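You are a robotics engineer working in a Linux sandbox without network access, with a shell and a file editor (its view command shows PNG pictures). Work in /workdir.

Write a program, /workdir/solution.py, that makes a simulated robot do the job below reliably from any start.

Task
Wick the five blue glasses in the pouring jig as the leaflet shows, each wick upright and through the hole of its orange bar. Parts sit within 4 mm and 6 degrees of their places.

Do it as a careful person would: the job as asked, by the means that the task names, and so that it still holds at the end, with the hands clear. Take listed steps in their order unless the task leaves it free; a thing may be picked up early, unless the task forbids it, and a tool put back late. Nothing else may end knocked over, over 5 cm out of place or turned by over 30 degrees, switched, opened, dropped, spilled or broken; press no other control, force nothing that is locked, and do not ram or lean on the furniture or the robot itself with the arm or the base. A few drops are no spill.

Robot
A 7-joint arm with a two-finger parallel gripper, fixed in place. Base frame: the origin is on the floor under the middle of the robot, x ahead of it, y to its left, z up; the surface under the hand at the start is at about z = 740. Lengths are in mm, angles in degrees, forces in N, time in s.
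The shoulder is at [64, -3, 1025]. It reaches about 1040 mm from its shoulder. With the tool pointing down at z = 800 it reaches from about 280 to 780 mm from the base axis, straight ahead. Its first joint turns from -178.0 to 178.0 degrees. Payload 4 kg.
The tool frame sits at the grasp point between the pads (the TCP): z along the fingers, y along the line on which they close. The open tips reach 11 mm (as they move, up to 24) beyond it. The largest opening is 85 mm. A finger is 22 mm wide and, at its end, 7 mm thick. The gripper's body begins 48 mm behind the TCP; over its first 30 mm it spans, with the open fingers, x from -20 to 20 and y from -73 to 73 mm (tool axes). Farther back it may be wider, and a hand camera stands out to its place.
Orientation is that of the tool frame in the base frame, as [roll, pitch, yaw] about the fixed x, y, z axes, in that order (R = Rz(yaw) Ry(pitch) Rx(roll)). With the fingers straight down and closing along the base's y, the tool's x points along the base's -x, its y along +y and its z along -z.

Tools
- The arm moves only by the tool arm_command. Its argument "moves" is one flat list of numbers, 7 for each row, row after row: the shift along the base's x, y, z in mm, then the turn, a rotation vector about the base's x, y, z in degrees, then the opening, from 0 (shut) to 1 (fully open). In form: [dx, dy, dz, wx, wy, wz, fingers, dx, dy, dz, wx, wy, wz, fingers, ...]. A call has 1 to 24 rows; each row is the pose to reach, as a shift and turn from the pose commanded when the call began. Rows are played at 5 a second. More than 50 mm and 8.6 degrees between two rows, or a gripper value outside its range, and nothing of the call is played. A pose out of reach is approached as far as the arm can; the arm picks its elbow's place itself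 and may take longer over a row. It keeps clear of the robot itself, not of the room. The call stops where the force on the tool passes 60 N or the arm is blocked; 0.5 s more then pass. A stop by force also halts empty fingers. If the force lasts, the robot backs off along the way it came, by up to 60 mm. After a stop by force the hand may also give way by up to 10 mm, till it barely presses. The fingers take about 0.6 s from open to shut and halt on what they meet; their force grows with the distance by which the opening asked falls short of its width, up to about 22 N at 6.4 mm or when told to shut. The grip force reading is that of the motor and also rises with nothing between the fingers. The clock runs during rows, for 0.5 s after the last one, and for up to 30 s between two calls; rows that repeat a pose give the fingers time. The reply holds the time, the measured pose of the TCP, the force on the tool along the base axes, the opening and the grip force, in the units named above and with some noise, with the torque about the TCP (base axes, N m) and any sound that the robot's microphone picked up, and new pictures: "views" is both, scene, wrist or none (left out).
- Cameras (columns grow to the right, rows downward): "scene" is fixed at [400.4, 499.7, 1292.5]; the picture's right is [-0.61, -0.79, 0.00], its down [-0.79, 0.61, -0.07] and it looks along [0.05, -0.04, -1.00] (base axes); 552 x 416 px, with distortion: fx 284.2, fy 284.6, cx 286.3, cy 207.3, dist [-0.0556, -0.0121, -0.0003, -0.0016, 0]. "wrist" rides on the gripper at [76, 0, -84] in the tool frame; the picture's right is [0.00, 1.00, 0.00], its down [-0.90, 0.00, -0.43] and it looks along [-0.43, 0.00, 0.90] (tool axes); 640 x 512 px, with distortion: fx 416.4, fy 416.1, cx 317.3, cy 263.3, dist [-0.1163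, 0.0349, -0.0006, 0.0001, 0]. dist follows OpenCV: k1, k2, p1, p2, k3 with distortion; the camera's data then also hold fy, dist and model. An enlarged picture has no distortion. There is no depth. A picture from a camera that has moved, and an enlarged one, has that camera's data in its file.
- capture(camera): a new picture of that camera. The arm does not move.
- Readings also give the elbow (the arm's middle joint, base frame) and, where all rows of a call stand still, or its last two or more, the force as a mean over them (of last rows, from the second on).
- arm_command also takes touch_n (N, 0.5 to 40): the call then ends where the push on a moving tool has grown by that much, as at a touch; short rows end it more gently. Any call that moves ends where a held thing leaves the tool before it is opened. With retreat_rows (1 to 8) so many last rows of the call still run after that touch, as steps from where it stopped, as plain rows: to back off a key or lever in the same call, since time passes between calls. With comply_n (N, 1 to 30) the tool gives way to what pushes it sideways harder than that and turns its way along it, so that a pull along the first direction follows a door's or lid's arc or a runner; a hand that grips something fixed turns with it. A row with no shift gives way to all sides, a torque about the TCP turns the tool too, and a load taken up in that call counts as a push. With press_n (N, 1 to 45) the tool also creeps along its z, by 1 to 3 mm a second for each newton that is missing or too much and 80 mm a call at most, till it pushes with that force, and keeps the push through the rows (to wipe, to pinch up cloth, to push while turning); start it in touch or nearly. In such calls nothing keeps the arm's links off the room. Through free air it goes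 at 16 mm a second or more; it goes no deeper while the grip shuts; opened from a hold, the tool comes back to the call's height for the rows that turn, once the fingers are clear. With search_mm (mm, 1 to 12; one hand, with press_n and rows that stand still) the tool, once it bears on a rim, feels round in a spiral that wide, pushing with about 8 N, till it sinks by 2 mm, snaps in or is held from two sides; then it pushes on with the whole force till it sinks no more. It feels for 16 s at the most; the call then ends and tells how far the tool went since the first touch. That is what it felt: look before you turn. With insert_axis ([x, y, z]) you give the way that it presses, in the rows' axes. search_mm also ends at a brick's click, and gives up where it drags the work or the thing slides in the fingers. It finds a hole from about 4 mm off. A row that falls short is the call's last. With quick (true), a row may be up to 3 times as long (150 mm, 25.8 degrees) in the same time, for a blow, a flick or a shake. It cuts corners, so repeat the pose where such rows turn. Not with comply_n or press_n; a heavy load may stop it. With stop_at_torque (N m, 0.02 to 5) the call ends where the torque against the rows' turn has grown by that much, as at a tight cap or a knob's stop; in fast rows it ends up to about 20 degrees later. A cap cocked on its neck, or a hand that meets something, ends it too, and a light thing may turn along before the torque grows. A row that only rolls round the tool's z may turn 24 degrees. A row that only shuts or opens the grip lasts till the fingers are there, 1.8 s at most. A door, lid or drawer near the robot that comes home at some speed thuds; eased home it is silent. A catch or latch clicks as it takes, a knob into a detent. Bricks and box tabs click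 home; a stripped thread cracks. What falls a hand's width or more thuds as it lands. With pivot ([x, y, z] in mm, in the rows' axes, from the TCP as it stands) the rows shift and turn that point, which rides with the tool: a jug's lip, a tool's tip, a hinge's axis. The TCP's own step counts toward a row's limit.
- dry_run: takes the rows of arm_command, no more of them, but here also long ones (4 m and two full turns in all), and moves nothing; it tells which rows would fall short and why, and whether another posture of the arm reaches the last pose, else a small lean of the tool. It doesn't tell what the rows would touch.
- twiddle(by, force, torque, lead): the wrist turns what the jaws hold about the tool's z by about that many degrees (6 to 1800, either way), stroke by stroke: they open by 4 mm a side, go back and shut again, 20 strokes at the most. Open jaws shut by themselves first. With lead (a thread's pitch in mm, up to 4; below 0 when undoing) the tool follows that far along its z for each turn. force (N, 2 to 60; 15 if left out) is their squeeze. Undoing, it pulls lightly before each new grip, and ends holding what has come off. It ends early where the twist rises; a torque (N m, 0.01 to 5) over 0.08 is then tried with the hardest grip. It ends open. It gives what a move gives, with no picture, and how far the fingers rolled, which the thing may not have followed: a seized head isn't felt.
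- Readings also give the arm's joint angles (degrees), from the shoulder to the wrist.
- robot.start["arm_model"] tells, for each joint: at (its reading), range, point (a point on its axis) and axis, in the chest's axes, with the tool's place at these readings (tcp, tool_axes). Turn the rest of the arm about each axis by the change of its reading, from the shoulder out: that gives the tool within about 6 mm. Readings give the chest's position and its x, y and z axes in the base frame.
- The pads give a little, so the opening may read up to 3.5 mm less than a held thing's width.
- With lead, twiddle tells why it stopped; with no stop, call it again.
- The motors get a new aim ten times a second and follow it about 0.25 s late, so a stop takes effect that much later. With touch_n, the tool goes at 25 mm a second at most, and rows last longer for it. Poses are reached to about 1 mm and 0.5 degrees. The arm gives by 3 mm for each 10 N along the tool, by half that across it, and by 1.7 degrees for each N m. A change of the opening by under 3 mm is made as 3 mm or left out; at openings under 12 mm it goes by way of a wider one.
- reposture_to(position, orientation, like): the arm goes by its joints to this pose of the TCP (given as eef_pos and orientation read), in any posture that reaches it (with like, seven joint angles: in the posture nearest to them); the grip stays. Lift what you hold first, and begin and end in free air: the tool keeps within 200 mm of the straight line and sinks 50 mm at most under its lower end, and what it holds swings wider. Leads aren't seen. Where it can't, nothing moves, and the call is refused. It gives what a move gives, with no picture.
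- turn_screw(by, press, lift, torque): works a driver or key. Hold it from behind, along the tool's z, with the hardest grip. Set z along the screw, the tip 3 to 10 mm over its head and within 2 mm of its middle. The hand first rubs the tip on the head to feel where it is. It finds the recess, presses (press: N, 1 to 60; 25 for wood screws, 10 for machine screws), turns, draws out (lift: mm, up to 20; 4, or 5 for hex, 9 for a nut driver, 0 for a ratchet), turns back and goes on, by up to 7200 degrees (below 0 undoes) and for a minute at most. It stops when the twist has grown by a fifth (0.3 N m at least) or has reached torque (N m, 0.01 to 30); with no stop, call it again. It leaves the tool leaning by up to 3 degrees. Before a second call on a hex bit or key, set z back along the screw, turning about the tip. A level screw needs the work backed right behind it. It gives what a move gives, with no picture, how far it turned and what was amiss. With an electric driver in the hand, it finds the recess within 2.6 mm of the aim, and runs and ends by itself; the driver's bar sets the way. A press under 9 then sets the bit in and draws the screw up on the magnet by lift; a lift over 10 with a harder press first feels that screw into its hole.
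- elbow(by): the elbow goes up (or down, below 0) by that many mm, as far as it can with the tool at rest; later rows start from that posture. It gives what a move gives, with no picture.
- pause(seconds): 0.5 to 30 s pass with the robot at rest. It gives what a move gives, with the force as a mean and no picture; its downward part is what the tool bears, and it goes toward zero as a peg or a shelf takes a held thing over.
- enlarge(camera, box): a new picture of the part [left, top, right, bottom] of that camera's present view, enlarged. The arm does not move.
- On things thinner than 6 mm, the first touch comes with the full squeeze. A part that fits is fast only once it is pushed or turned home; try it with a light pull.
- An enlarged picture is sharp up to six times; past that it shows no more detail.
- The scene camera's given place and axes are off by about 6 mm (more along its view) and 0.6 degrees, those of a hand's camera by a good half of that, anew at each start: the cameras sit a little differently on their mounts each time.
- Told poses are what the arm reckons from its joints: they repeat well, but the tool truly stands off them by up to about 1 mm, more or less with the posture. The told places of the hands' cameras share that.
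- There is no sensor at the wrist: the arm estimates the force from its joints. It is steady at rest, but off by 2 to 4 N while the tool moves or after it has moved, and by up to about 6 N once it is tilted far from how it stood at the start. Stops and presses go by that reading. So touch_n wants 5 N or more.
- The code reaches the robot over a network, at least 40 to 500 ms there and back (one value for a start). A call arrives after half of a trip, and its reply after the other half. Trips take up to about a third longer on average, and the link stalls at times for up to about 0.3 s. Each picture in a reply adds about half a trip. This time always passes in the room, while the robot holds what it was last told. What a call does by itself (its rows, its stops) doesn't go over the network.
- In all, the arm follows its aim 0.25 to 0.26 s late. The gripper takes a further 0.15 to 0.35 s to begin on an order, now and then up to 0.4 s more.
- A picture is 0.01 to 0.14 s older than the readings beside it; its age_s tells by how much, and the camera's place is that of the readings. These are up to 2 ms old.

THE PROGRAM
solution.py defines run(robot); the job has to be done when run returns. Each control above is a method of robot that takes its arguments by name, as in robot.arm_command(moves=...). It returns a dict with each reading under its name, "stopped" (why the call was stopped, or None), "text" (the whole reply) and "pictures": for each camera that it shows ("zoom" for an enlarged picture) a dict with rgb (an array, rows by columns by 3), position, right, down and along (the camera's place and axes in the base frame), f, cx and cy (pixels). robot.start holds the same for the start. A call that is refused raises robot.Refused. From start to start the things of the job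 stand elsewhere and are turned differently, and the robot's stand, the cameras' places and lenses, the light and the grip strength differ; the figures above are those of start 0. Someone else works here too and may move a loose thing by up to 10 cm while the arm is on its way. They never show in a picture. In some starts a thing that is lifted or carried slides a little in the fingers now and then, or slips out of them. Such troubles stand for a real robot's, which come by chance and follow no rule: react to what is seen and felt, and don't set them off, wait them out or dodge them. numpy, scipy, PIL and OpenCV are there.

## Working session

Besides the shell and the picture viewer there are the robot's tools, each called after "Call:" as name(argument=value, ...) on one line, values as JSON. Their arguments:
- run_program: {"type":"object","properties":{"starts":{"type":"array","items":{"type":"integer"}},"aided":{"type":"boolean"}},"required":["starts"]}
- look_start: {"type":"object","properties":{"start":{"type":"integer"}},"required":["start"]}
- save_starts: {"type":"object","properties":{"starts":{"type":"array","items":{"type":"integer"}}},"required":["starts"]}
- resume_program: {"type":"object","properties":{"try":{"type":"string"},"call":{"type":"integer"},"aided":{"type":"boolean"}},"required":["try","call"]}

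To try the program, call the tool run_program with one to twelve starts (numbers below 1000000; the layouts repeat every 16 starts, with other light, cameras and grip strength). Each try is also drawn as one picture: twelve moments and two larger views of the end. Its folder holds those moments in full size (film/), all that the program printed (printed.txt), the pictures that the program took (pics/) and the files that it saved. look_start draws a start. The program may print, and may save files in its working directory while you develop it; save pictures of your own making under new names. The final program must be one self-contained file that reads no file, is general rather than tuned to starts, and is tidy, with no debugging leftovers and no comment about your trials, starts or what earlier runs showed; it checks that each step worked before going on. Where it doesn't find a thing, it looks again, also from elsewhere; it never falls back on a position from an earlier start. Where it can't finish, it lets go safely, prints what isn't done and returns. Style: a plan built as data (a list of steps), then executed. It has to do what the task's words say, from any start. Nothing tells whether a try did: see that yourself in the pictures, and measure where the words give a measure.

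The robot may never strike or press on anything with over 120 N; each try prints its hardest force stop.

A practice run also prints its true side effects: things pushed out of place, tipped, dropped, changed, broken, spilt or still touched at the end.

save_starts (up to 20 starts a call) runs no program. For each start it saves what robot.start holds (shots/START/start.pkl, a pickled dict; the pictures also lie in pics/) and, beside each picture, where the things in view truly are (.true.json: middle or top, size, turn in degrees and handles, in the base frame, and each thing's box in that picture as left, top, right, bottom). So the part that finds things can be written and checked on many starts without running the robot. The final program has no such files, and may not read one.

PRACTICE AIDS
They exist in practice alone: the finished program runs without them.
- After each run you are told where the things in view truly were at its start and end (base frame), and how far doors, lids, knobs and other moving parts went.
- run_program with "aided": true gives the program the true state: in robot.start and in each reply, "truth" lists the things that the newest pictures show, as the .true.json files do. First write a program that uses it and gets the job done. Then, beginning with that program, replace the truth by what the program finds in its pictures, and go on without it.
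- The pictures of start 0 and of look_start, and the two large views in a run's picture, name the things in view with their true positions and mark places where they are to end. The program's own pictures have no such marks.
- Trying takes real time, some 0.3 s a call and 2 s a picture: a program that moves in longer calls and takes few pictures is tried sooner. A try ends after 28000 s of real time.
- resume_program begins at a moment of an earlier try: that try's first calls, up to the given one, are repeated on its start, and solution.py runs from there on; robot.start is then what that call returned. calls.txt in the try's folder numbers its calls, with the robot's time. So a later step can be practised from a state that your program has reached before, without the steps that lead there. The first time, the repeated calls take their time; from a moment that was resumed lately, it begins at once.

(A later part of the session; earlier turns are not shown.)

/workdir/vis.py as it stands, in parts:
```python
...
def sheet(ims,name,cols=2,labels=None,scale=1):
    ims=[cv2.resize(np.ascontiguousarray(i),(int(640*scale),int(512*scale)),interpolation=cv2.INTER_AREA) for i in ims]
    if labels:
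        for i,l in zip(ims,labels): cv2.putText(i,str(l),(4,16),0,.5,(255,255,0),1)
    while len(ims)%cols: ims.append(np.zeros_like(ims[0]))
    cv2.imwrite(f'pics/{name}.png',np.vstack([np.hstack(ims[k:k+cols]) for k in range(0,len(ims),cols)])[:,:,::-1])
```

```bash
cd /workdir && ls && ls src && cat src/10_head.py src/20_view.py
```

```text
base.py
cam.py
dev.py
exp1.py
exp2.py
exp3.py
exp4.py
exp5.py
fit0.py
lay.py
pics
runs
shots
solution.py
src
start0
t1.py
t2.py
t3.py
t4.py
t5.py
vis.py
10_head.py
20_view.py
30_jig.py
40_parts.py
60_arm.py
"""Wick five glasses: glasses into the jig, wicks into the glasses, bars over the wicks.

Lengths are in mm and angles in degrees, in the robot's base frame unless noted.
"""
import itertools
from dataclasses import dataclass

import cv2
import numpy as np
from scipy.ndimage import gaussian_filter1d, map_coordinates
from scipy.optimize import least_squares
from scipy.spatial.transform import Rotation

# The parts.
COUNT = 5
TABLE_Z = 740.0
JIG_SIZE = np.array([380.0, 75.0, 20.0])
SEAT_PITCH, SEAT_RADIUS, SEAT_FLOOR = 75.0, 23.3, 6.2
RACK_SIZE = np.array([210.0, 32.0, 10.0])
RACK_PITCH, RACK_FLOOR = 42.0, 4.0
GLASS_HEIGHT, GLASS_RADIUS, GLASS_FOOT, GLASS_FLOOR = 60.0, 26.0, 18.0, 7.0
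WICK_LENGTH, DISC_RADIUS = 100.0, 10.0
BAR_SIZE = np.array([76.0, 24.0, 15.0])
BAR_PLATE, BAR_FOOT, HOLE_RADIUS = 9.0, 9.0, 2.2
LEAFLET_WIDTH, LEAFLET_LENGTH, LEAFLET_DEPTH, LEAFLET_LEAN = 420.0, 297.0, 145.0, 15.0

# The robot.
UPPER_ARM, FOREARM, HAND_LENGTH = 420.9, 314.4, 309.5
SHOULDER = np.array([60.0, 0.0, 1025.0])
OPEN = 85.0
CAMERA_AT = np.array([76.0, 0.0, -84.0])
CAMERA_LOOKS = np.array([-0.43, 0.0, 0.903])
FINGERS_DOWN = np.diag([1.0, -1.0, -1.0])
UP = np.array([0.0, 0.0, 1.0])


class Trouble(Exception):
    """A step did not go as planned; it may be tried again."""


# ---------------------------------------------------------------- geometry

def turn(axes, angles):
    return Rotation.from_euler(axes, angles, degrees=True).as_matrix()


def turn_by(vector):
    return Rotation.from_rotvec(vector, degrees=True).as_matrix()


def wrap(angle, period=360.0):
    return (angle + period / 2) % period - period / 2


def unit(vector):
    return vector / np.linalg.norm(vector, axis=-1, keepdims=True)


def bearing(vector):
    return float(np.degrees(np.arctan2(vector[1], vector[0])))


def level(angle):
    """The horizontal unit vector with this bearing."""
    return turn("z", angle)[:, 0]


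def at_height(point, z):
    return np.array([point[0], point[1], z], float)


def apart(a, b):
    """Horizontal distance."""
    return float(np.hypot(a[0] - b[0], a[1] - b[1]))


def circle(count):
    """Radial and tangent unit vectors round the z axis."""
    a = np.linspace(0, 2 * np.pi, count, endpoint=False)
    return np.stack([np.cos(a), np.sin(a), 0 * a], 1), np.stack([-np.sin(a), np.cos(a), 0 * a], 1)


@dataclass(eq=False)
class Pose:
    """A rigid frame: origin p and axes R."""
    p: np.ndarray
    R: np.ndarray

    @staticmethod
    def flat(point, yaw):
        return Pose(np.array(point, float), turn("z", yaw))

    @staticmethod
    def hand(point, head, lean=0.0, roll=0.0):
        """Tool pose: the camera's side points along `head`, and the fingers lean that way."""
        return Pose(np.array(point, float), turn("ZYX", [head, -lean, roll]) @ FINGERS_DOWN)

    def __matmul__(self, other):
        return Pose(self.p + self.R @ other.p, self.R @ other.R)

    def inverse(self):
        return Pose(-self.p @ self.R, self.R.T)

    def outer(self, points):
        return np.asarray(points, float) @ self.R.T + self.p

    def inner(self, points):
        return (np.asarray(points, float) - self.p) @ self.R

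    def shifted(self, by):
        return Pose(self.p + by, self.R)

    def nudged(self, x):
        """Shifted by x[:3] and turned by x[3:], both in its own axes."""
        return self @ Pose(np.asarray(x[:3], float), turn_by(x[3:6]))

    def hand_angles(self):
        """Head, lean and roll of a tool pose."""
        return Rotation.from_matrix(self.R @ FINGERS_DOWN).as_euler("ZYX", degrees=True) * [1, -1, 1]

    @property
    def yaw(self):
        return bearing(self.R[:, 0])

    @property
    def tilt(self):
        return float(np.degrees(np.arccos(np.clip(self.R[2, 2], -1, 1))))


# ---------------------------------------------------------------- pictures

@dataclass
class Mount:
    """How far a camera truly sits from its told place, and the colour it gives to grey."""
    error: np.ndarray
    grey: np.ndarray = None


class View:
    """One picture with its camera model."""

    def __init__(self, picture, mount):
        self.mount = mount
        rgb = np.asarray(picture["rgb"], np.float32)
        if mount.grey is None:
            mount.grey = grey_of(rgb)
        self.rgb = rgb / mount.grey.astype(np.float32)
        u, _, vt = np.linalg.svd(np.column_stack([picture["right"], picture["down"], picture["along"]]))
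        self.told = Pose(np.array(picture["position"], float), u @ vt)
        self.focal = np.array([picture["f"], picture.get("fy", picture["f"])], float)
        self.centre = np.array([picture["cx"], picture["cy"]], float)
        self.dist = np.array(picture.get("dist", np.zeros(5)), float)
        self.size = np.array(rgb.shape[1::-1])
        self.channels = {}

    @property
    def pose(self):
        return self.told.nudged(self.mount.error)

    def project(self, points):
        local = self.pose.inner(points)
        depth = np.maximum(local[..., 2], 1e-3)
        x, y = local[..., 0] / depth, local[..., 1] / depth
        k1, k2, p1, p2, k3 = self.dist
        r = np.minimum(x * x + y * y, 2.0)
        radial = 1 + r * (k1 + r * (k2 + r * k3))
        bent = np.stack([x * radial + 2 * p1 * x * y + p2 * (r + 2 * x * x),
                         y * radial + 2 * p2 * x * y + p1 * (r + 2 * y * y)], -1)
        return np.clip(bent * self.focal + self.centre, -2e4, 2e4)

    def rays(self, pixels):
        bent = (np.asarray(pixels, float) - self.centre) / self.focal
        flat = cv2.undistortPoints(bent.reshape(-1, 1, 2), np.eye(3), self.dist).reshape(bent.shape)
        return np.concatenate([flat, np.ones_like(flat[..., :1])], -1) @ self.pose.R.T

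    def on_plane(self, pixels, z):
        rays, eye = self.rays(pixels), self.pose.p
        return eye + rays * ((z - eye[2]) / np.minimum(rays[..., 2], -0.05))[..., None]

    def shows(self, points, margin=0.0):
        pixels = self.project(points)
        return np.all((pixels >= margin) & (pixels <= self.size - 1 - margin), -1)

    def scale_at(self, point):
        """Pixels per mm."""
        return self.focal[0] / max(self.pose.inner(point)[2], 1.0)

    def channel(self, name):
        """Brightness on a log scale, or a colour contrast that does not depend on the shading."""
        if name not in self.channels:
            red, green, blue = np.moveaxis(cv2.GaussianBlur(self.rgb, (0, 0), 0.7) + 0.06, -1, 0)
            self.channels[name] = {
                "light": lambda: np.log((red + green + blue) / 3),
                "warm": lambda: (red - blue) / (red + blue),
                "cold": lambda: (blue - red) / (red + blue),
                "red": lambda: (red - green) / (red + green),
                "blue": lambda: np.log(blue),
            }[name]().astype(np.float32)
        return self.channels[name]

    def sample(self, name, points):
        """A channel's values where these points appear; NaN outside the picture."""
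        pixels = self.project(points)
        return map_coordinates(self.channel(name), [pixels[..., 1], pixels[..., 0]], order=1, cval=np.nan)


def grey_of(rgb):
    """The colour of the neutral surfaces that fill most of a picture."""
    pixels = cv2.blur(rgb, (5, 5))[::4, ::4].reshape(-1, 3) + 1.0
    pixels = pixels[pixels.sum(1) > 0.8 * np.median(pixels.sum(1))]
    tint = np.log(pixels[:, [0, 2]] / pixels[:, [1]])
    neutral = np.linalg.norm(tint - np.median(tint, 0), axis=1) < 0.08
    return np.median(pixels[neutral] if neutral.sum() > 50 else pixels, 0)


def grid(frame, half_x, half_y, step):
    """Points on a frame's xy plane, rows along its y and columns along its x."""
    nx, ny = int(half_x / step), int(half_y / step)
    x, y = np.meshgrid(np.arange(-nx, nx + 1) * step, np.arange(-ny, ny + 1) * step)
    return frame.outer(np.stack([x, y, 0 * x], -1))


def find_edges(view, channel, points, tangents, normals, reach, least):
    """Seek, within `reach` mm of each model point, where the channel falls along the normal."""
    pixels = view.project(points)
    along = view.project(points + tangents) - pixels
    scale = view.focal[0] / np.maximum(view.pose.inner(points)[:, 2], 1.0)
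    along = unit(along + 1e-9)
    across = np.stack([along[:, 1], -along[:, 0]], 1)
    across *= np.where(np.sum(across * (view.project(points + normals) - pixels), 1) < 0, -1, 1)[:, None]
    span = np.clip(reach * np.median(scale), 2.5, 60)
    steps = np.arange(-span, span + 0.01, 0.5)
    spots = (pixels[:, None, None] + steps[None, :, None, None] * across[:, None, None]
             + np.arange(-2, 3)[None, None, :, None] * along[:, None, None])
    profile = map_coordinates(view.channel(channel), [spots[..., 1], spots[..., 0]], order=1, cval=np.nan).mean(2)
    fall = -2 * gaussian_filter1d(np.nan_to_num(profile), 1.5, order=1, axis=1, mode="nearest")
    peak = np.clip(fall.argmax(1), 1, len(steps) - 2)
    before, top, after = (fall[np.arange(len(peak)), peak + k] for k in (-1, 0, 1))
    seen = ~np.isnan(profile).any(1)
    found = seen & (top >= before) & (top >= after) & (top > least)
    offset = steps[peak] + 0.25 * (before - after) / np.minimum(before - 2 * top + after, -1e-9)
    return pixels + np.where(found, offset, 0)[:, None] * across, across / scale[:, None], found, seen


def fit_edges(views, outline, pose, spread, reaches, mount_spread=None):
    """Move a model until its outline lies on the edges in the views.

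    `outline(view, pose)` lists groups (channel, points, tangents, normals, least contrast) in the
    model's frame. `spread` is how far the pose may be off. With `mount_spread` the camera's mount
    is fitted as well. Returns the pose and the share of the outline that lies on an edge.
    """
    mount = views[0].mount
    spread = np.r_[spread, [] if mount_spread is None else mount_spread]
    x = np.r_[np.zeros(6), [] if mount_spread is None else mount.error]

    def misses(x):
        if mount_spread is not None:
            mount.error = x[6:].copy()
        moved = pose.nudged(x)
        return np.concatenate([np.sum((view.project(moved.outer(points)) - targets) * across, 1)
                               for view, points, targets, across in matches])

    for reach in reaches:
        moved, matches, visible = pose.nudged(x), [], 0
        for view in views:
            for channel, points, tangents, normals, least in outline(view, moved):
                if len(points):
                    targets, across, found, seen = find_edges(
                        view, channel, moved.outer(points), tangents @ moved.R.T, normals @ moved.R.T, reach, least)
                    matches.append((view, points[found], targets[found], across[found]))
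                    visible += seen.sum()
        if sum(len(match[1]) for match in matches) < 12:
            return moved, 0.0
        noise = max(0.3, reach / 5)

        def residuals(x):
            miss = misses(x) / noise
            return np.r_[np.sign(miss) * np.sqrt(np.log1p(miss * miss)), x / spread]

        x = least_squares(residuals, x, x_scale=spread, diff_step=None, max_nfev=12).x
        left = misses(x)
    return pose.nudged(x), float(np.sum(np.abs(left) < 0.9) / visible)


def seek_outline(view, outline, poses, radius, step=1.0):
    """Slide the model level, in each of the poses, to where its outline has the most contrast."""
    best, shifts = (-1.0, poses[0]), int(radius / step)
    eye, centre = view.pose.p, poses[0].outer(outline(view, poses[0])[0][1]).mean(0)
    half = shifts + int(70 / step)
    ground = grid(Pose.flat(centre, 0), (half + 0.5) * step, (half + 0.5) * step, step)
    channel, _, _, _, least = outline(view, poses[0])[0]
    image = view.sample(channel, ground)
    side = max(step, 1.2 / view.scale_at(centre), 0.8)
    for pose in poses:
        _, points, _, normals, _ = outline(view, pose)[0]
        cells = []
        for sign in (-1, 1):
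            rays = pose.outer(points + sign * side * normals) - eye
            flat = eye + rays * ((centre[2] - eye[2]) / rays[:, 2:])
            cells.append(np.clip(np.rint((flat - centre)[:, 1::-1] / step).astype(int) + half - shifts,
                                 0, 2 * (half - shifts)))
        score = np.zeros((2 * shifts + 1,) * 2, np.float32)
        for (r0, c0), (r1, c1) in zip(*cells):
            fall = image[r0:r0 + len(score), c0:c0 + len(score)] - image[r1:r1 + len(score), c1:c1 + len(score)]
            score += np.nan_to_num(np.clip(fall / (5 * least), -1, 1)) / len(points)
        row, column = np.unravel_index(score.argmax(), score.shape)
        if score[row, column] > best[0]:
            best = (float(score[row, column]), pose.shifted(step * np.array([column - shifts, row - shifts, 0.0])))
    return best[1], best[0]


def block_edges(size, spacing):
    """Points on a block's edges and the normals of the two faces that meet there.

    The block's frame sits in the middle of its bottom face.
    """
    edges, axes = [], np.eye(3)
    for along in range(3):
        first, second = np.delete(np.arange(3), along)
        half = size[along] / 2 - 2.0
        run = np.linspace(-half, half, max(2, int(2 * half / spacing)))
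        for one, other in itertools.product((-1, 1), repeat=2):
            middle = (one * axes[first] + other * axes[second] + UP) * size / 2
            edges += [(middle + step * axes[along], one * axes[first], other * axes[second]) for step in run]
    return np.array(edges)


def silhouette(view, pose, edges):
    """Points, tangents and outward normals of the edges that bound the model in this view."""
    sight = unit(pose.inner(view.pose.p) - edges[:, 0])
    facing = np.sum(edges[:, 1:] * sight[:, None], 2) > 0
    edges, sight = edges[facing[:, 0] != facing[:, 1]], sight[facing[:, 0] != facing[:, 1]]
    tangents = np.cross(edges[:, 1], edges[:, 2])
    normals = unit(np.cross(tangents, sight))
    return edges[:, 0], tangents, normals * np.sign(np.sum(normals * (edges[:, 1] + edges[:, 2]), 1))[:, None]
```

```bash
cd /workdir && cat src/30_jig.py src/40_parts.py src/60_arm.py
```

```text
# ---------------------------------------------------------------- finding the jig

def seek_block(view, likeness, z, size, step, border):
    """The flat pose at which a block of this size best matches `likeness(points)`, and its score."""
    corners = view.on_plane([[0, 0], [view.size[0], 0], [0, view.size[1]], view.size, view.centre], z)[:, :2]
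    low, high = np.clip(corners.min(0), -1100, 1000), np.clip(corners.max(0), -1000, 1100)
    points = grid(Pose.flat(at_height((low + high) / 2, z), 0), *((high - low) / 2 + size[0] / 2), step)
    image = np.nan_to_num(likeness(points)).astype(np.float32)
    local = grid(Pose.flat([0, 0, 0], 0), *[size[0] / 2 + 2 * border] * 2, step)
    best = (-1.0, None)
    for yaw in np.arange(0, 180, 2.0):
        beyond = np.abs(local @ turn("z", yaw))[..., :2] - size[:2] / 2
        inside, rim = beyond.max(-1) < 0, (beyond.max(-1) > step) & (beyond.max(-1) < step + border)
        ends = rim & (beyond[..., 0] > 0)
        kernel = inside / inside.sum() - 0.8 * (rim & ~ends) / (rim & ~ends).sum() - 0.2 * ends / ends.sum()
        score = cv2.filter2D(image, -1, kernel.astype(np.float32), borderType=cv2.BORDER_CONSTANT)
        spot = np.unravel_index(score.argmax(), score.shape)
        if score[spot] > best[0]:
            best = (float(score[spot]), Pose.flat(at_height(points[spot], z - size[2]), yaw))
    return best[1], best[0]


def ramp(values, low, high):
    return np.clip((values - low) / (high - low), 0, 1)


def seek_jig(view):
    """The long dark-brown block, with its y axis pointing away from the robot."""
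    def brown(points):
        return (ramp(view.sample("warm", points), 0.05, 0.12) * ramp(view.sample("red", points), 0.04, 0.09)
                * ramp(-view.sample("light", points), 0.05, 0.25))

    pose, score = seek_block(view, brown, TABLE_Z + JIG_SIZE[2], JIG_SIZE, 5.0, 15.0)
    if pose.R[:, 1] @ (pose.p - SHOULDER) < 0:
        pose = Pose.flat(pose.p, pose.yaw + 180)
    return pose, score


def jig_outline(view, pose):
    return [("warm", *silhouette(view, pose, block_edges(JIG_SIZE, 4.0)), 0.012)]


def rack_outline(view, pose):
    return [("warm", *silhouette(view, pose, block_edges(RACK_SIZE, 3.0)), 0.012)]


# ---------------------------------------------------------------- what the parts look like

def bar_edges():
    """A block with a gap between its two feet."""
    edges = block_edges(BAR_SIZE, 2.0)
    x, z = np.abs(edges[:, 0, 0]), edges[:, 0, 2]
    feet = BAR_SIZE[0] / 2 - BAR_FOOT
    edges[(z == 0) & (x < feet - 3), 0, 2] = BAR_SIZE[2] - BAR_PLATE
    return edges[(z > 0) | (x > feet + 3)]


BAR_EDGES = bar_edges()


def bar_outline(view, pose):
    groups = [("warm", *silhouette(view, pose, BAR_EDGES), 0.03)]
    if view.scale_at(pose.p) > 2 and pose.tilt < 30:
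        radial, tangents = circle(16)
        far_wall = radial @ pose.inner(view.pose.p) < 0
        rim = radial * HOLE_RADIUS + np.outer(BAR_SIZE[2] - 1.5 * far_wall, UP)
        groups.append(("warm", rim, tangents, -radial, 0.02))
    return groups


def rim_curve(count=96, shape=(22.2, 3.6, 3.0, 0.8)):
    """The outer edge of a glass's rim: eight petals, one of them on the x axis."""
    inner, bulge, drop, power = shape
    angle = (np.arange(count) + 0.5) * 2 * np.pi / count

    def curve(angle):
        petal = np.abs(np.cos(4 * angle)) ** power
        radius = inner + bulge * petal
        return np.stack([radius * np.cos(angle), radius * np.sin(angle), GLASS_HEIGHT - 0.5 - drop * (1 - petal)], 1)

    tangents = unit(curve(angle + 0.01) - curve(angle - 0.01))
    return curve(angle), tangents, unit(np.cross(tangents, UP))


RIM = rim_curve()


def glass_outline(view, pose):
    return [("cold", *RIM, 0.008)]


# ---------------------------------------------------------------- the arm

def joints_for(pose):
    """Joint angles that reach a tool pose with the elbow up, or None."""
    wrist = pose.p - HAND_LENGTH * pose.R[:, 2] - SHOULDER
    span = np.linalg.norm(wrist)
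    if not UPPER_ARM - FOREARM < span < UPPER_ARM + FOREARM:
        return None
    swing = np.arctan2(wrist[1], wrist[0])
    elbow = np.arccos((span ** 2 - UPPER_ARM ** 2 - FOREARM ** 2) / (2 * UPPER_ARM * FOREARM))
    pitch = np.arccos(wrist[2] / span) - np.arccos((UPPER_ARM ** 2 + span ** 2 - FOREARM ** 2) / (2 * UPPER_ARM * span))
    rest = turn("ZY", np.degrees([swing, pitch + elbow])).T @ pose.R
    return np.degrees([swing, pitch, 0.0, elbow, -np.arctan2(rest[1, 2], rest[0, 2]),
                       np.arccos(np.clip(rest[2, 2], -1, 1)), np.arctan2(rest[2, 1], rest[2, 0])])


def ease(pose):
    """Degrees left before the arm is stretched, folded, at a joint's end or with its wrist straight."""
    q = joints_for(pose)
    if q is None:
        return -90.0
    return min(q[3] - 16, 138 - q[3], q[5] - 16, 112 - q[5], 100 - abs(q[4]), 168 - abs(q[6]))


def unwound_angles(pose):
    """Hand angles, with the head counted so that the last joint never has to pass its end."""
    angles, q = pose.hand_angles(), joints_for(pose)
    middle = bearing(pose.p - SHOULDER) if q is None else q[0] + q[6]
    angles[0] = middle + wrap(angles[0] - middle)
    return angles


def between(start, goal, step, swing, gentle=False):
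    """Tool poses from start (left out) to goal, at most `step` mm and `swing` degrees apart."""
    first, last = unwound_angles(start), unwound_angles(goal)
    length = max(np.linalg.norm(goal.p - start.p) / step, np.linalg.norm(last - first) / swing)
    strides = np.ones(max(1, int(np.ceil(length + (1.0 if gentle else 0.0)))))
    if gentle and len(strides) > 2:
        strides[[0, -1]] = 0.5
    return [Pose.hand(start.p + share * (goal.p - start.p), *(first + share * (last - first)))
            for share in np.cumsum(strides) / strides.sum()]


def tip_reach(opening):
    """How far the fingertips stand beyond the TCP."""
    return np.sqrt(57.15 ** 2 - (opening / 2 - 5.8) ** 2) - 32.8


def hand_boxes(opening):
    """The hand as boxes in the tool frame: rows of x, y and z bounds."""
    tip, pad = tip_reach(opening), opening / 2
    finger = [(-11, 11, pad, pad + 7, tip - 7, tip), (-11, 11, pad, pad + 14, tip - 42, tip - 6),
              (-19, 19, max(pad - 12, 0), pad + 30, tip - 66, tip - 42)]
    links = 58 + 0.18 * opening
    body = [(-20, 20, -links, links, -105, -48), (-38, 38, -43, 43, -150, -78), (-56, -30, -20, 20, -130, -75),
            (30, 99, -23, 23, -120, -76), (30, 80, -47, 47, -190, -125), (-45, 45, -45, 45, -360, -140)]
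    mirrored = [(x0, x1, -y1, -y0, z0, z1) for x0, x1, y0, y1, z0, z1 in finger]
    return np.array(finger + mirrored + body, float).reshape(-1, 3, 2)


def box_corners(boxes):
    picks = np.array(list(itertools.product((0, 1), repeat=3)))
    return boxes[:, np.arange(3), picks].reshape(-1, 3)


def gap_to_boxes(points, boxes, far=60.0):
    """Distance from the nearest point to the boxes, up to `far`; below zero inside one."""
    near = points[np.all((points > boxes[..., 0].min(0) - far) & (points < boxes[..., 1].max(0) + far), 1)]
    if not len(near):
        return far
    beyond = np.abs(near[:, None] - boxes.mean(2)) - (boxes[..., 1] - boxes[..., 0]) / 2
    gaps = np.sqrt((np.maximum(beyond, 0) ** 2).sum(2)) + np.minimum(beyond.max(2), 0)
    return min(far, float(gaps.min()))


class Arm:
    """Moves the tool and takes pictures, and keeps track of the pose that was last commanded."""

    def __init__(self, robot):
        self.robot = robot
        self.mount = Mount(np.zeros(6))
        self.reading = robot.start
        self.aim = self.pose
        self.opening = min(OPEN, robot.start["width"])

    @property
    def pose(self):
        return Pose(np.array(self.reading["eef_pos"], float), turn("xyz", self.reading["orientation"]))

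    @property
    def width(self):
        return self.reading["width"]

    def play(self, poses, **options):
        """Run through the poses; returns why the arm stopped early, or None."""
        for first in range(0, len(poses), 20):
            part, rows = poses[first:first + 20], []
            for pose in part:
                twist = Rotation.from_matrix(pose.R @ self.aim.R.T).as_rotvec(degrees=True)
                rows += [*(pose.p - self.aim.p), *twist, self.opening / OPEN]
            self.reading = self.robot.arm_command(moves=[float(value) for value in rows], **options)
            short = [f"{key}: {text}" for key, text in self.reading.items() if key.startswith("out of reach")]
            stopped = self.reading["stopped"] or (short[0] if short else None)
            self.aim = self.pose if stopped or np.linalg.norm(self.pose.p - part[-1].p) > 2.5 else part[-1]
            if stopped:
                return stopped
        return None

    def go(self, *goals, step=45.0, swing=8.0, settle=2):
        """Move through free air."""
        poses, start = [], self.aim
        for goal in goals:
            poses += between(start, goal, step, swing, gentle=True)
            start = goal
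        stopped = self.play(poses + poses[-1:] * settle)
        if stopped:
            raise Trouble(stopped)

    def feel(self, goal, step=5.0, force=6.0):
        """Move slowly; returns whether the tool met something on the way."""
        stopped = self.play(between(self.aim, goal, step, 2.0), touch_n=force)
        if stopped and "force on the tool" not in stopped:
            raise Trouble(stopped)
        return bool(stopped)

    def grip(self, opening, rows=5):
        self.opening = float(np.clip(opening, 0, OPEN))
        self.play([self.aim] * rows)

    def look(self):
        self.reading = {**self.reading, **self.robot.capture(camera="wrist")}
        return View(self.reading["pictures"]["wrist"], self.mount)

    def look_at(self, view, points, most=5.0):
        """An enlarged picture of these points, which `view`, taken from here, should show."""
        pixels = np.clip(view.project(points), 0, view.size)
        low, high = pixels.min(0), pixels.max(0)
        size = view.size * np.clip(np.max((high - low) / view.size), 1 / most, 1)
        corner = np.clip((low + high - size) / 2, 0, view.size - size)
        box = [int(value) for value in (*corner, *(corner + size))]
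        return View(self.robot.enlarge(camera="wrist", box=box)["pictures"]["zoom"], self.mount)


def camera_aimed(target, distance, head, lean):
    """The tool pose from which the hand's camera looks straight at a target."""
    pose = Pose.hand(target, head, lean)
    return pose.shifted(-pose.R @ (CAMERA_AT + distance * CAMERA_LOOKS))
```

```bash
cd /workdir && cat dev.py vis.py t4.py; ls runs; ls runs/007_start0 runs/007_start0/pics; cat exp*.py | tail -80
```

```text
import glob,json,pickle,os,cv2,numpy as np
for f in sorted(glob.glob('/workdir/src/*.py')): exec(compile(open(f).read(),f,'exec'))
np.set_printoptions(suppress=True,precision=2,linewidth=200)
def picture(path):
    p=json.load(open(path[:-4]+'.json')); p['rgb']=cv2.imread(path)[:,:,::-1].copy(); return p
def rdir(n): return glob.glob(f'/workdir/runs/{n:03d}_*')[0]
def rpic(n,k): return picture(glob.glob(f'{rdir(n)}/pics/{k:03d}_[wz]*.png')[0])
def show(v): return np.ascontiguousarray(np.clip(v.rgb*125,0,255).astype(np.uint8))
def dots(im,v,P,col=(0,255,0),r=1):
    for q in v.project(np.asarray(P,float).reshape(-1,3)):
        if abs(q).max()<5000: cv2.circle(im,(int(round(q[0]*4)),int(round(q[1]*4))),r*4,col,-1,cv2.LINE_AA,2)
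    return im
from vis import sheet
import pickle,numpy as np,cv2
def load(run): return {t:r for t,r in pickle.load(open(f'runs/{run}/log.pkl','rb'))}
def pic(r): 
    p=r['pictures']; return p.get('zoom') or p.get('wrist') or p.get('scene')
def sheet(ims,name,cols=2,labels=None,scale=1):
    ims=[cv2.resize(np.ascontiguousarray(i),(int(640*scale),int(512*scale)),interpolation=cv2.INTER_AREA) for i in ims]
    if labels:
        for i,l in zip(ims,labels): cv2.putText(i,str(l),(4,16),0,.5,(255,255,0),1)
    while len(ims)%cols: ims.append(np.zeros_like(ims[0]))
    cv2.imwrite(f'pics/{name}.png',np.vstack([np.hstack(ims[k:k+cols]) for k in range(0,len(ims),cols)])[:,:,::-1])
from dev import *
from vis import load,pic
from scipy.optimize import minimize
L=load('005_start2'); L6=load('006_start2')
import sys
m=Mount(np.array(eval(sys.argv[1]))); View(pic(L['c0']),m)
V=[View(pic(L[t]),m) for t in('g0z','g1z','g2z')]+[View(pic(L6[t]),m) for t in('gsz','wsz','wh2z')]
G=[[289,524,740]]*3+[[492.3,377.7,746.3]]*3
ims=[];P=[]
for v,g in zip(V,G):
    p,s=seek_outline(v,glass_outline,[Pose.flat(g,a) for a in range(0,45,5)],15)
    p,q=fit_edges([v],glass_outline,p,[5,5,1e-3,1e-3,1e-3,5],[2,1.2,1]); print(p.p,round(p.yaw,1),round(s,2),round(q,2)); P.append(p)
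sh=np.array([22.2,3.6,3.0,0.8,0])
for it in range(5):
    def cur(sh): c=rim_curve(96,sh[:4]); return c[0]+[0,0,sh[4]],c[1],c[2]
    c=cur(sh); M=[find_edges(v,'cold',p.outer(c[0]),c[1]@p.R.T,c[2]@p.R.T,1.3,.008) for v,p in zip(V,P)]
    def res(x): 
        c=cur(x[:5])[0]; return np.concatenate([np.sum((v.project(p.nudged([x[5+3*k],x[6+3*k],0,0,0,x[7+3*k]]).outer(c[f]))-t[f])*a[f],1) for k,(v,p,(t,a,f,_)) in enumerate(zip(V,P,M))])/.2
    x=least_squares(res,np.r_[sh,np.zeros(18)],loss='cauchy').x; sh=x[:5]; P=[p.nudged([x[5+3*k],x[6+3*k],0,0,0,x[7+3*k]]) for k,p in enumerate(P)]
print(sh,np.median(abs(res(np.r_[sh,np.zeros(18)])))*.2,[(p.p[:2],round(p.yaw,1)) for p in P])
sheet([dots(show(v),v,p.outer(cur(sh)[0]),(255,255,0)) for v,p in zip(V,P)],'a',3,None,.8)
002_start1
003_start0
004_start0
005_start2
006_start2
007_start0
007_start1
007_start13
007_start15
007_start3
007_start5
007_start8
007_start9
runs/007_start0:
calls.txt
film
film.png
pics
printed.txt
solution.py
truth.json

runs/007_start0/pics:
000_scene.json
000_scene.png
000_wrist.json
000_wrist.png
005_wrist.json
005_wrist.png
007_wrist.json
007_wrist.png
010_wrist.json
010_wrist.png
012_wrist.json
012_wrist.png
016_wrist.json
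016_wrist.png
    shot('g4',[284,300,900],97,65,[160,128,480,384])
    dump()
@guarded
def run(robot):
    a=Arm(robot); keep('start',robot.start)
    sc=View(robot.start['pictures']['scene'])
    def zoom_on(tag,cam,v,P,k):
        u=v.project(np.array(P,float)); H,W=v.rgb.shape[:2]; w,h=W/k,H/k
        x=np.clip(u[0]-w/2,0,W-w); y=np.clip(u[1]-h/2,0,H-h)
        return keep(tag,robot.enlarge(camera=cam,box=[int(x),int(y),int(x+w),int(y+h)]))
    def shot(tag,t,d,h,l,k=None):
        r=keep(tag,a.aim(t,d,h,l,hold=4,views='wrist')); print(tag,brief(r))
        if k: zoom_on(tag+'z','wrist',View(r['pictures']['wrist']),t,k)
    a.go([420,50,1000],90,0)
    for tag,h,w in (('x85',0,85),('y85',90,85),('y50',90,50),('y24',90,24),('y0',90,0)):
        a.go([420,50,900],h,0,w/85,hold=5); print(tag,brief(a.last))
        zoom_on(tag,'scene',sc,[420,50,1000],2.6)
    a.go([420,50,1000],g=1)
    b=[519,181,755]
    for i,(h,l,d) in enumerate([(20,0,260),(110,0,260),(160,0,260),(80,15,380),(-60,0,260),(-120,0,260),(-60,25,300),(20,12,200)]):
        shot(f'c{i}',b,d,h,l,2.5)
    a.go(a.p+[0,0,100])
    shot('w0',[682,145,790],260,45,15,2)
    shot('w1',[682,145,790],260,-45,10,2)
    a.go(a.p+[0,0,60])
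    shot('j0',[490,376,760],330,45,15)
    shot('j1',[490,376,760],260,135,0,2)
    shot('g0',[289,524,800],250,45,20,3)
    shot('g1',[289,524,800],220,135,0,3)
    shot('g2',[289,524,800],220,-20,0,3)
@guarded
def run(robot):
    a=Arm(robot); keep('start',robot.start)
    sc=View(robot.start['pictures']['scene'])
    def zoom_on(tag,cam,v,P,k):
        u=v.project(np.array(P,float)); H,W=v.rgb.shape[:2]; w,h=W/k,H/k
        x=np.clip(u[0]-w/2,0,W-w); y=np.clip(u[1]-h/2,0,H-h)
        return keep(tag,robot.enlarge(camera=cam,box=[int(x),int(y),int(x+w),int(y+h)]))
    def snap(tag,P=None,k=2):
        r=keep(tag,robot.capture(camera='wrist'))
        if P is not None: zoom_on(tag+'z','wrist',View(r['pictures']['wrist']),P,k)
        return r
    def tr(r,name,near):
        t=min([t for t in r['truth'] if name in t['name']],key=lambda t:np.linalg.norm(np.array(t['centre'])-near)); return t['centre'],t['yaw'],t['tilt'],t['foot_top_z']
    def touch(tag,dz):
        r=a.go(a.p-[0,0,dz],step=1.5,touch_n=5); print(tag,brief(r)); r=robot.pause(seconds=.6); print('   ',brief(r)); a.note(r)
    J=np.array([492.2,377.6,0]); U=np.array([1,-1,0])/2**.5; Z=lambda z:np.array([0,0,z])
    a.go([400,200,900],135,0,0)
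    a.go([400,200,775]); touch('table',20); a.go(a.p+Z(60))
    a.go(J+U*37.5+Z(820),45+90); a.go(J+U*37.5+Z(790)); touch('jigtop',20); a.go(a.p+Z(20))
    a.go(J+Z(800)); a.go(J+Z(778)); touch('seat',20); a.go(a.p+Z(60))
    a.go([519,181,830],135); a.go([519,181,788]); touch('bar',20); a.go(a.p+Z(100),g=1)
    G=np.array([289,524,0.])
    a.go(G+Z(880),135); a.go(G+Z(796),step=20,hold=2); print('grip',brief(a.grip(0,6)))
    a.go(a.p+Z(70),step=15,hold=3); r=snap('gh',a.p-Z(20),1.6); print(brief(a.last),tr(r,'glass',a.p))
    a.go(J+Z(866),step=25); a.go(J+Z(822),step=15,hold=3); r=snap('gh2',a.p-Z(20),1.6); print(brief(a.last),tr(r,'glass',a.p))
    touch('glass',33); a.grip(70,5); a.go(a.p+Z(100),hold=3); r=snap('gs',J+Z(790),3); print(tr(r,'glass',J+Z(770)))
    zoom_on('gss','scene',sc,J+Z(780),6)
    W=np.array([623,86,0.])
    a.go(W+Z(900),-60,g=25/85); a.go(W+Z(835),step=20,hold=3); snap('w0',W+Z(800),1.6); print('grip',brief(a.grip(0,6)))
    a.go(a.p+Z(90),step=15,hold=3); r=snap('wh',a.p-Z(50),1.6); print(brief(a.last),tr(r,'long',a.p))
    a.go(J+Z(925),-45,step=25,hold=3); r=snap('wh2',a.p-Z(80),2); print(brief(a.last),tr(r,'long',a.p))
    a.go(J+Z(860),step=15); touch('wick',28); r=snap('wh3',J+Z(780),2); print(tr(r,'long',a.p)); a.grip(20,5); a.go(a.p+Z(70),step=15,hold=3); r=snap('ws',J+Z(810),2.5); print(tr(r,'long',J+Z(800)))
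    B=np.array([519,181,0.])
    a.go(B+Z(900),-20,g=1); a.go(B+Z(758),step=20,hold=3); snap('b0'); print('grip',brief(a.grip(0,6)))
    a.go(a.p+Z(90),step=15,hold=3); r=snap('bh',a.p-Z(5),1.3); print(brief(a.last),tr(r,'bar',a.p))
    a.go([430,50,950],0,hold=3); zoom_on('bside','scene',sc,a.p,6)
    a.go([430,50,950],-90,hold=3); zoom_on('bside2','scene',sc,a.p,6)
    a.go([430,-50,1100],-90,40); a.go([430,-150,1150],-90,85,hold=3); zoom_on('bunder','scene',sc,a.p,6)

def run(robot):
    import json
    arm=Arm(robot); truth={}
    jig,score=seek_jig(View(robot.start['pictures']['scene'],Mount(np.zeros(6))))
    arm.go(arm.aim.shifted(UP*(1062-arm.aim.p[2])))
    for goal in [camera_aimed(jig.outer([u,-40,0]),430,jig.yaw+90,25) for u in (-280,0,300)]+[camera_aimed(jig.outer([u,-25,20]),370,jig.yaw+h,0) for h,u in ((0,40),(180,-40))]:
        while ease(goal)<8: goal=goal.shifted(-10*level(bearing(goal.p-SHOULDER)))
        arm.go(goal,settle=4); v=arm.look()
        for t in arm.reading['truth']: truth[str(t['centre'])]=t
    json.dump(list(truth.values()),open('truth.json','w'))
```

View /workdir/start0/pics/000_scene.png

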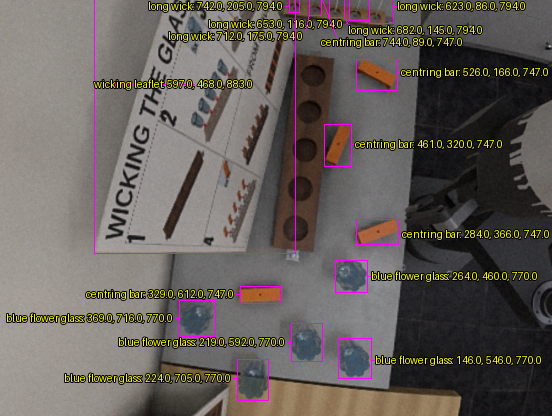

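```bash
cd /workdir && python -c "
from dev import *
ims=[]
for s in (0,9):
    for f in sorted(glob.glob(f'runs/007_start{s}/pics/*_wrist.png')): ims.append(cv2.imread(f)[:,:,::-1])
sheet(ims,'a',4,None,.7)
"; cat runs/007_start0/truth.json | python -m json.tool | head -60; cat runs/007_start0/calls.txt; ls shots/0 shots/0/pics
```

```text
[
    {
        "name": "blue flower glass",
        "centre": [
            264.0,
            460.0,
            770.0
        ],
        "size": [
            52.0,
            49.0,
            60.0
        ],
        "yaw": -159.0,
        "tilt": 0,
        "foot_top_z": [
            740.0,
            800.0
        ]
    },
    {
        "name": "long wick",
        "centre": [
            623.0,
            86.0,
            794.0
        ],
        "size": [
            20.0,
            20.0,
            100.0
        ],
        "yaw": -45.0,
        "tilt": 0,
        "foot_top_z": [
            744.0,
            844.0
        ]
    },
    {
        "name": "centring bar",
        "centre": [
            329.0,
            612.0,
            747.0
        ],
        "size": [
            24.0,
            76.0,
            15.0
        ],
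        "yaw": 145.0,
        "tilt": 0,
        "foot_top_z": [
            740.0,
            755.0
        ]
    },
    {
        "name": "blue flower glass",
1 2.1 s arm_command
2 6.7 s arm_command
3 7.8 s arm_command
4 7.9 s capture
5 10.9 s arm_command
6 11.0 s capture
7 14.0 s arm_command
8 14.1 s capture
9 18.1 s arm_command
10 18.1 s capture
11 22.7 s arm_command
12 24.9 s arm_command
13 24.9 s capture
shots/0:
pics
start.pkl

shots/0/pics:
000_scene.json
000_scene.png
000_scene.true.json
000_wrist.json
000_wrist.png
000_wrist.true.json
```

View /workdir/pics/a.png

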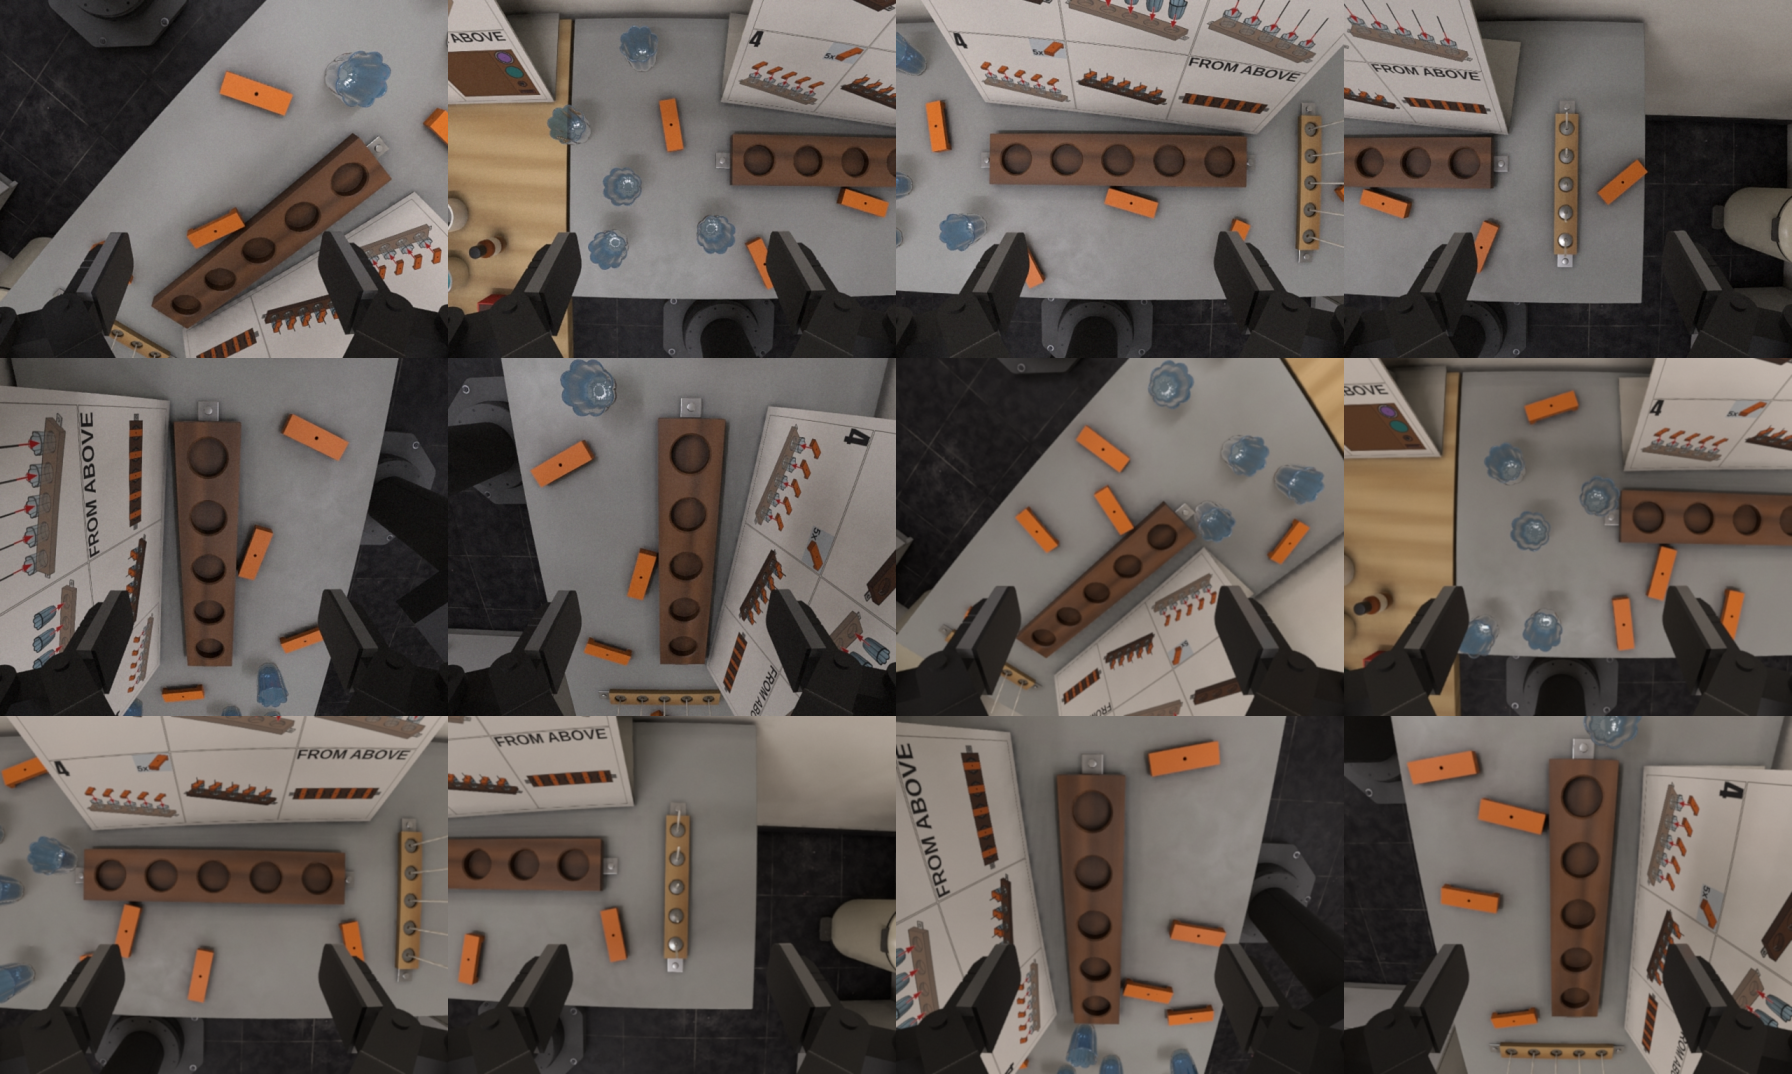

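```bash
cd /workdir && python t4.py "[-2.0,-2.5,-0.2,0.09,0.14,-0.3]"; ls pics runs/003_start0/pics runs/004_start0/pics | head -100 | tr '\n' ' '
```

```text
[290.06 524.02 740.  ] 33.5 0.97 1.0
[289.   524.67 740.  ] 33.2 0.83 1.0
[291.44 523.28 740.  ] 33.3 0.88 1.0
[492.37 378.47 746.3 ] 33.9 0.81 1.0
[494.16 376.57 746.3 ] 33.5 0.86 0.99
[493.91 376.31 746.3 ] 33.7 0.8 0.96
[22.09  3.77  3.04  0.74  3.17] 0.07522056711806344 [(array([290.36, 524.12]), 33.4), (array([288.18, 525.58]), 33.3), (array([292.74, 522.76]), 33.4), (array([491.66, 379.  ]), 33.8), (array([494.73, 375.84]), 33.9), (array([494.5 , 375.77]), 33.9)]
pics: a.png b.png lay.png leaf.png leaf1.png scenes0.png scenes1.png  runs/003_start0/pics: 000_scene.json 000_scene.png 000_wrist.json 000_wrist.png 001_wrist.json 001_wrist.png 002_zoom.json 002_zoom.png 003_zoom.json 003_zoom.png 004_zoom.json 004_zoom.png 005_zoom.json 005_zoom.png 006_zoom.json 006_zoom.png 007_scene.json 007_scene.png 007_wrist.json 007_wrist.png 008_scene.json 008_scene.png 008_wrist.json 008_wrist.png 009_zoom.json 009_zoom.png 010_scene.json 010_scene.png 010_wrist.json 010_wrist.png 011_zoom.json 011_zoom.png  runs/004_start0/pics: 000_scene.json 000_scene.png 000_wrist.json 000_wrist.png 004_wrist.json 004_wrist.png 005_wrist.json 005_wrist.png 006_wrist.json 006_wrist.png 008_wrist.json 008_wrist.png 009_wrist.json 009_wrist.png 010_zoom.json 010_zoom.png 011_wrist.json 011_wrist.png 013_zoom.json 013_zoom.png 014_wrist.json 014_wrist.png 015_zoom.json 015_zoom.png 016_wrist.json 016_wrist.png 018_zoom.json 018_zoom.png 019_wrist.json 019_wrist.png 020_zoom.json 020_zoom.png 021_wrist.json 021_wrist.png 022_wrist.json 022_wrist.png 024_zoom.json 024_zoom.png 025_wrist.json 025_wrist.png 026_zoom.json 026_zoom.png 029_wrist.json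 029_wrist.png 030_zoom.json 030_zoom.png 031_wrist.json 031_wrist.png 033_zoom.json 033_zoom.png 034_wrist.json 034_wrist.png 035_zoom.json 035_zoom.png 036_wrist.json 036_wrist.png 
```

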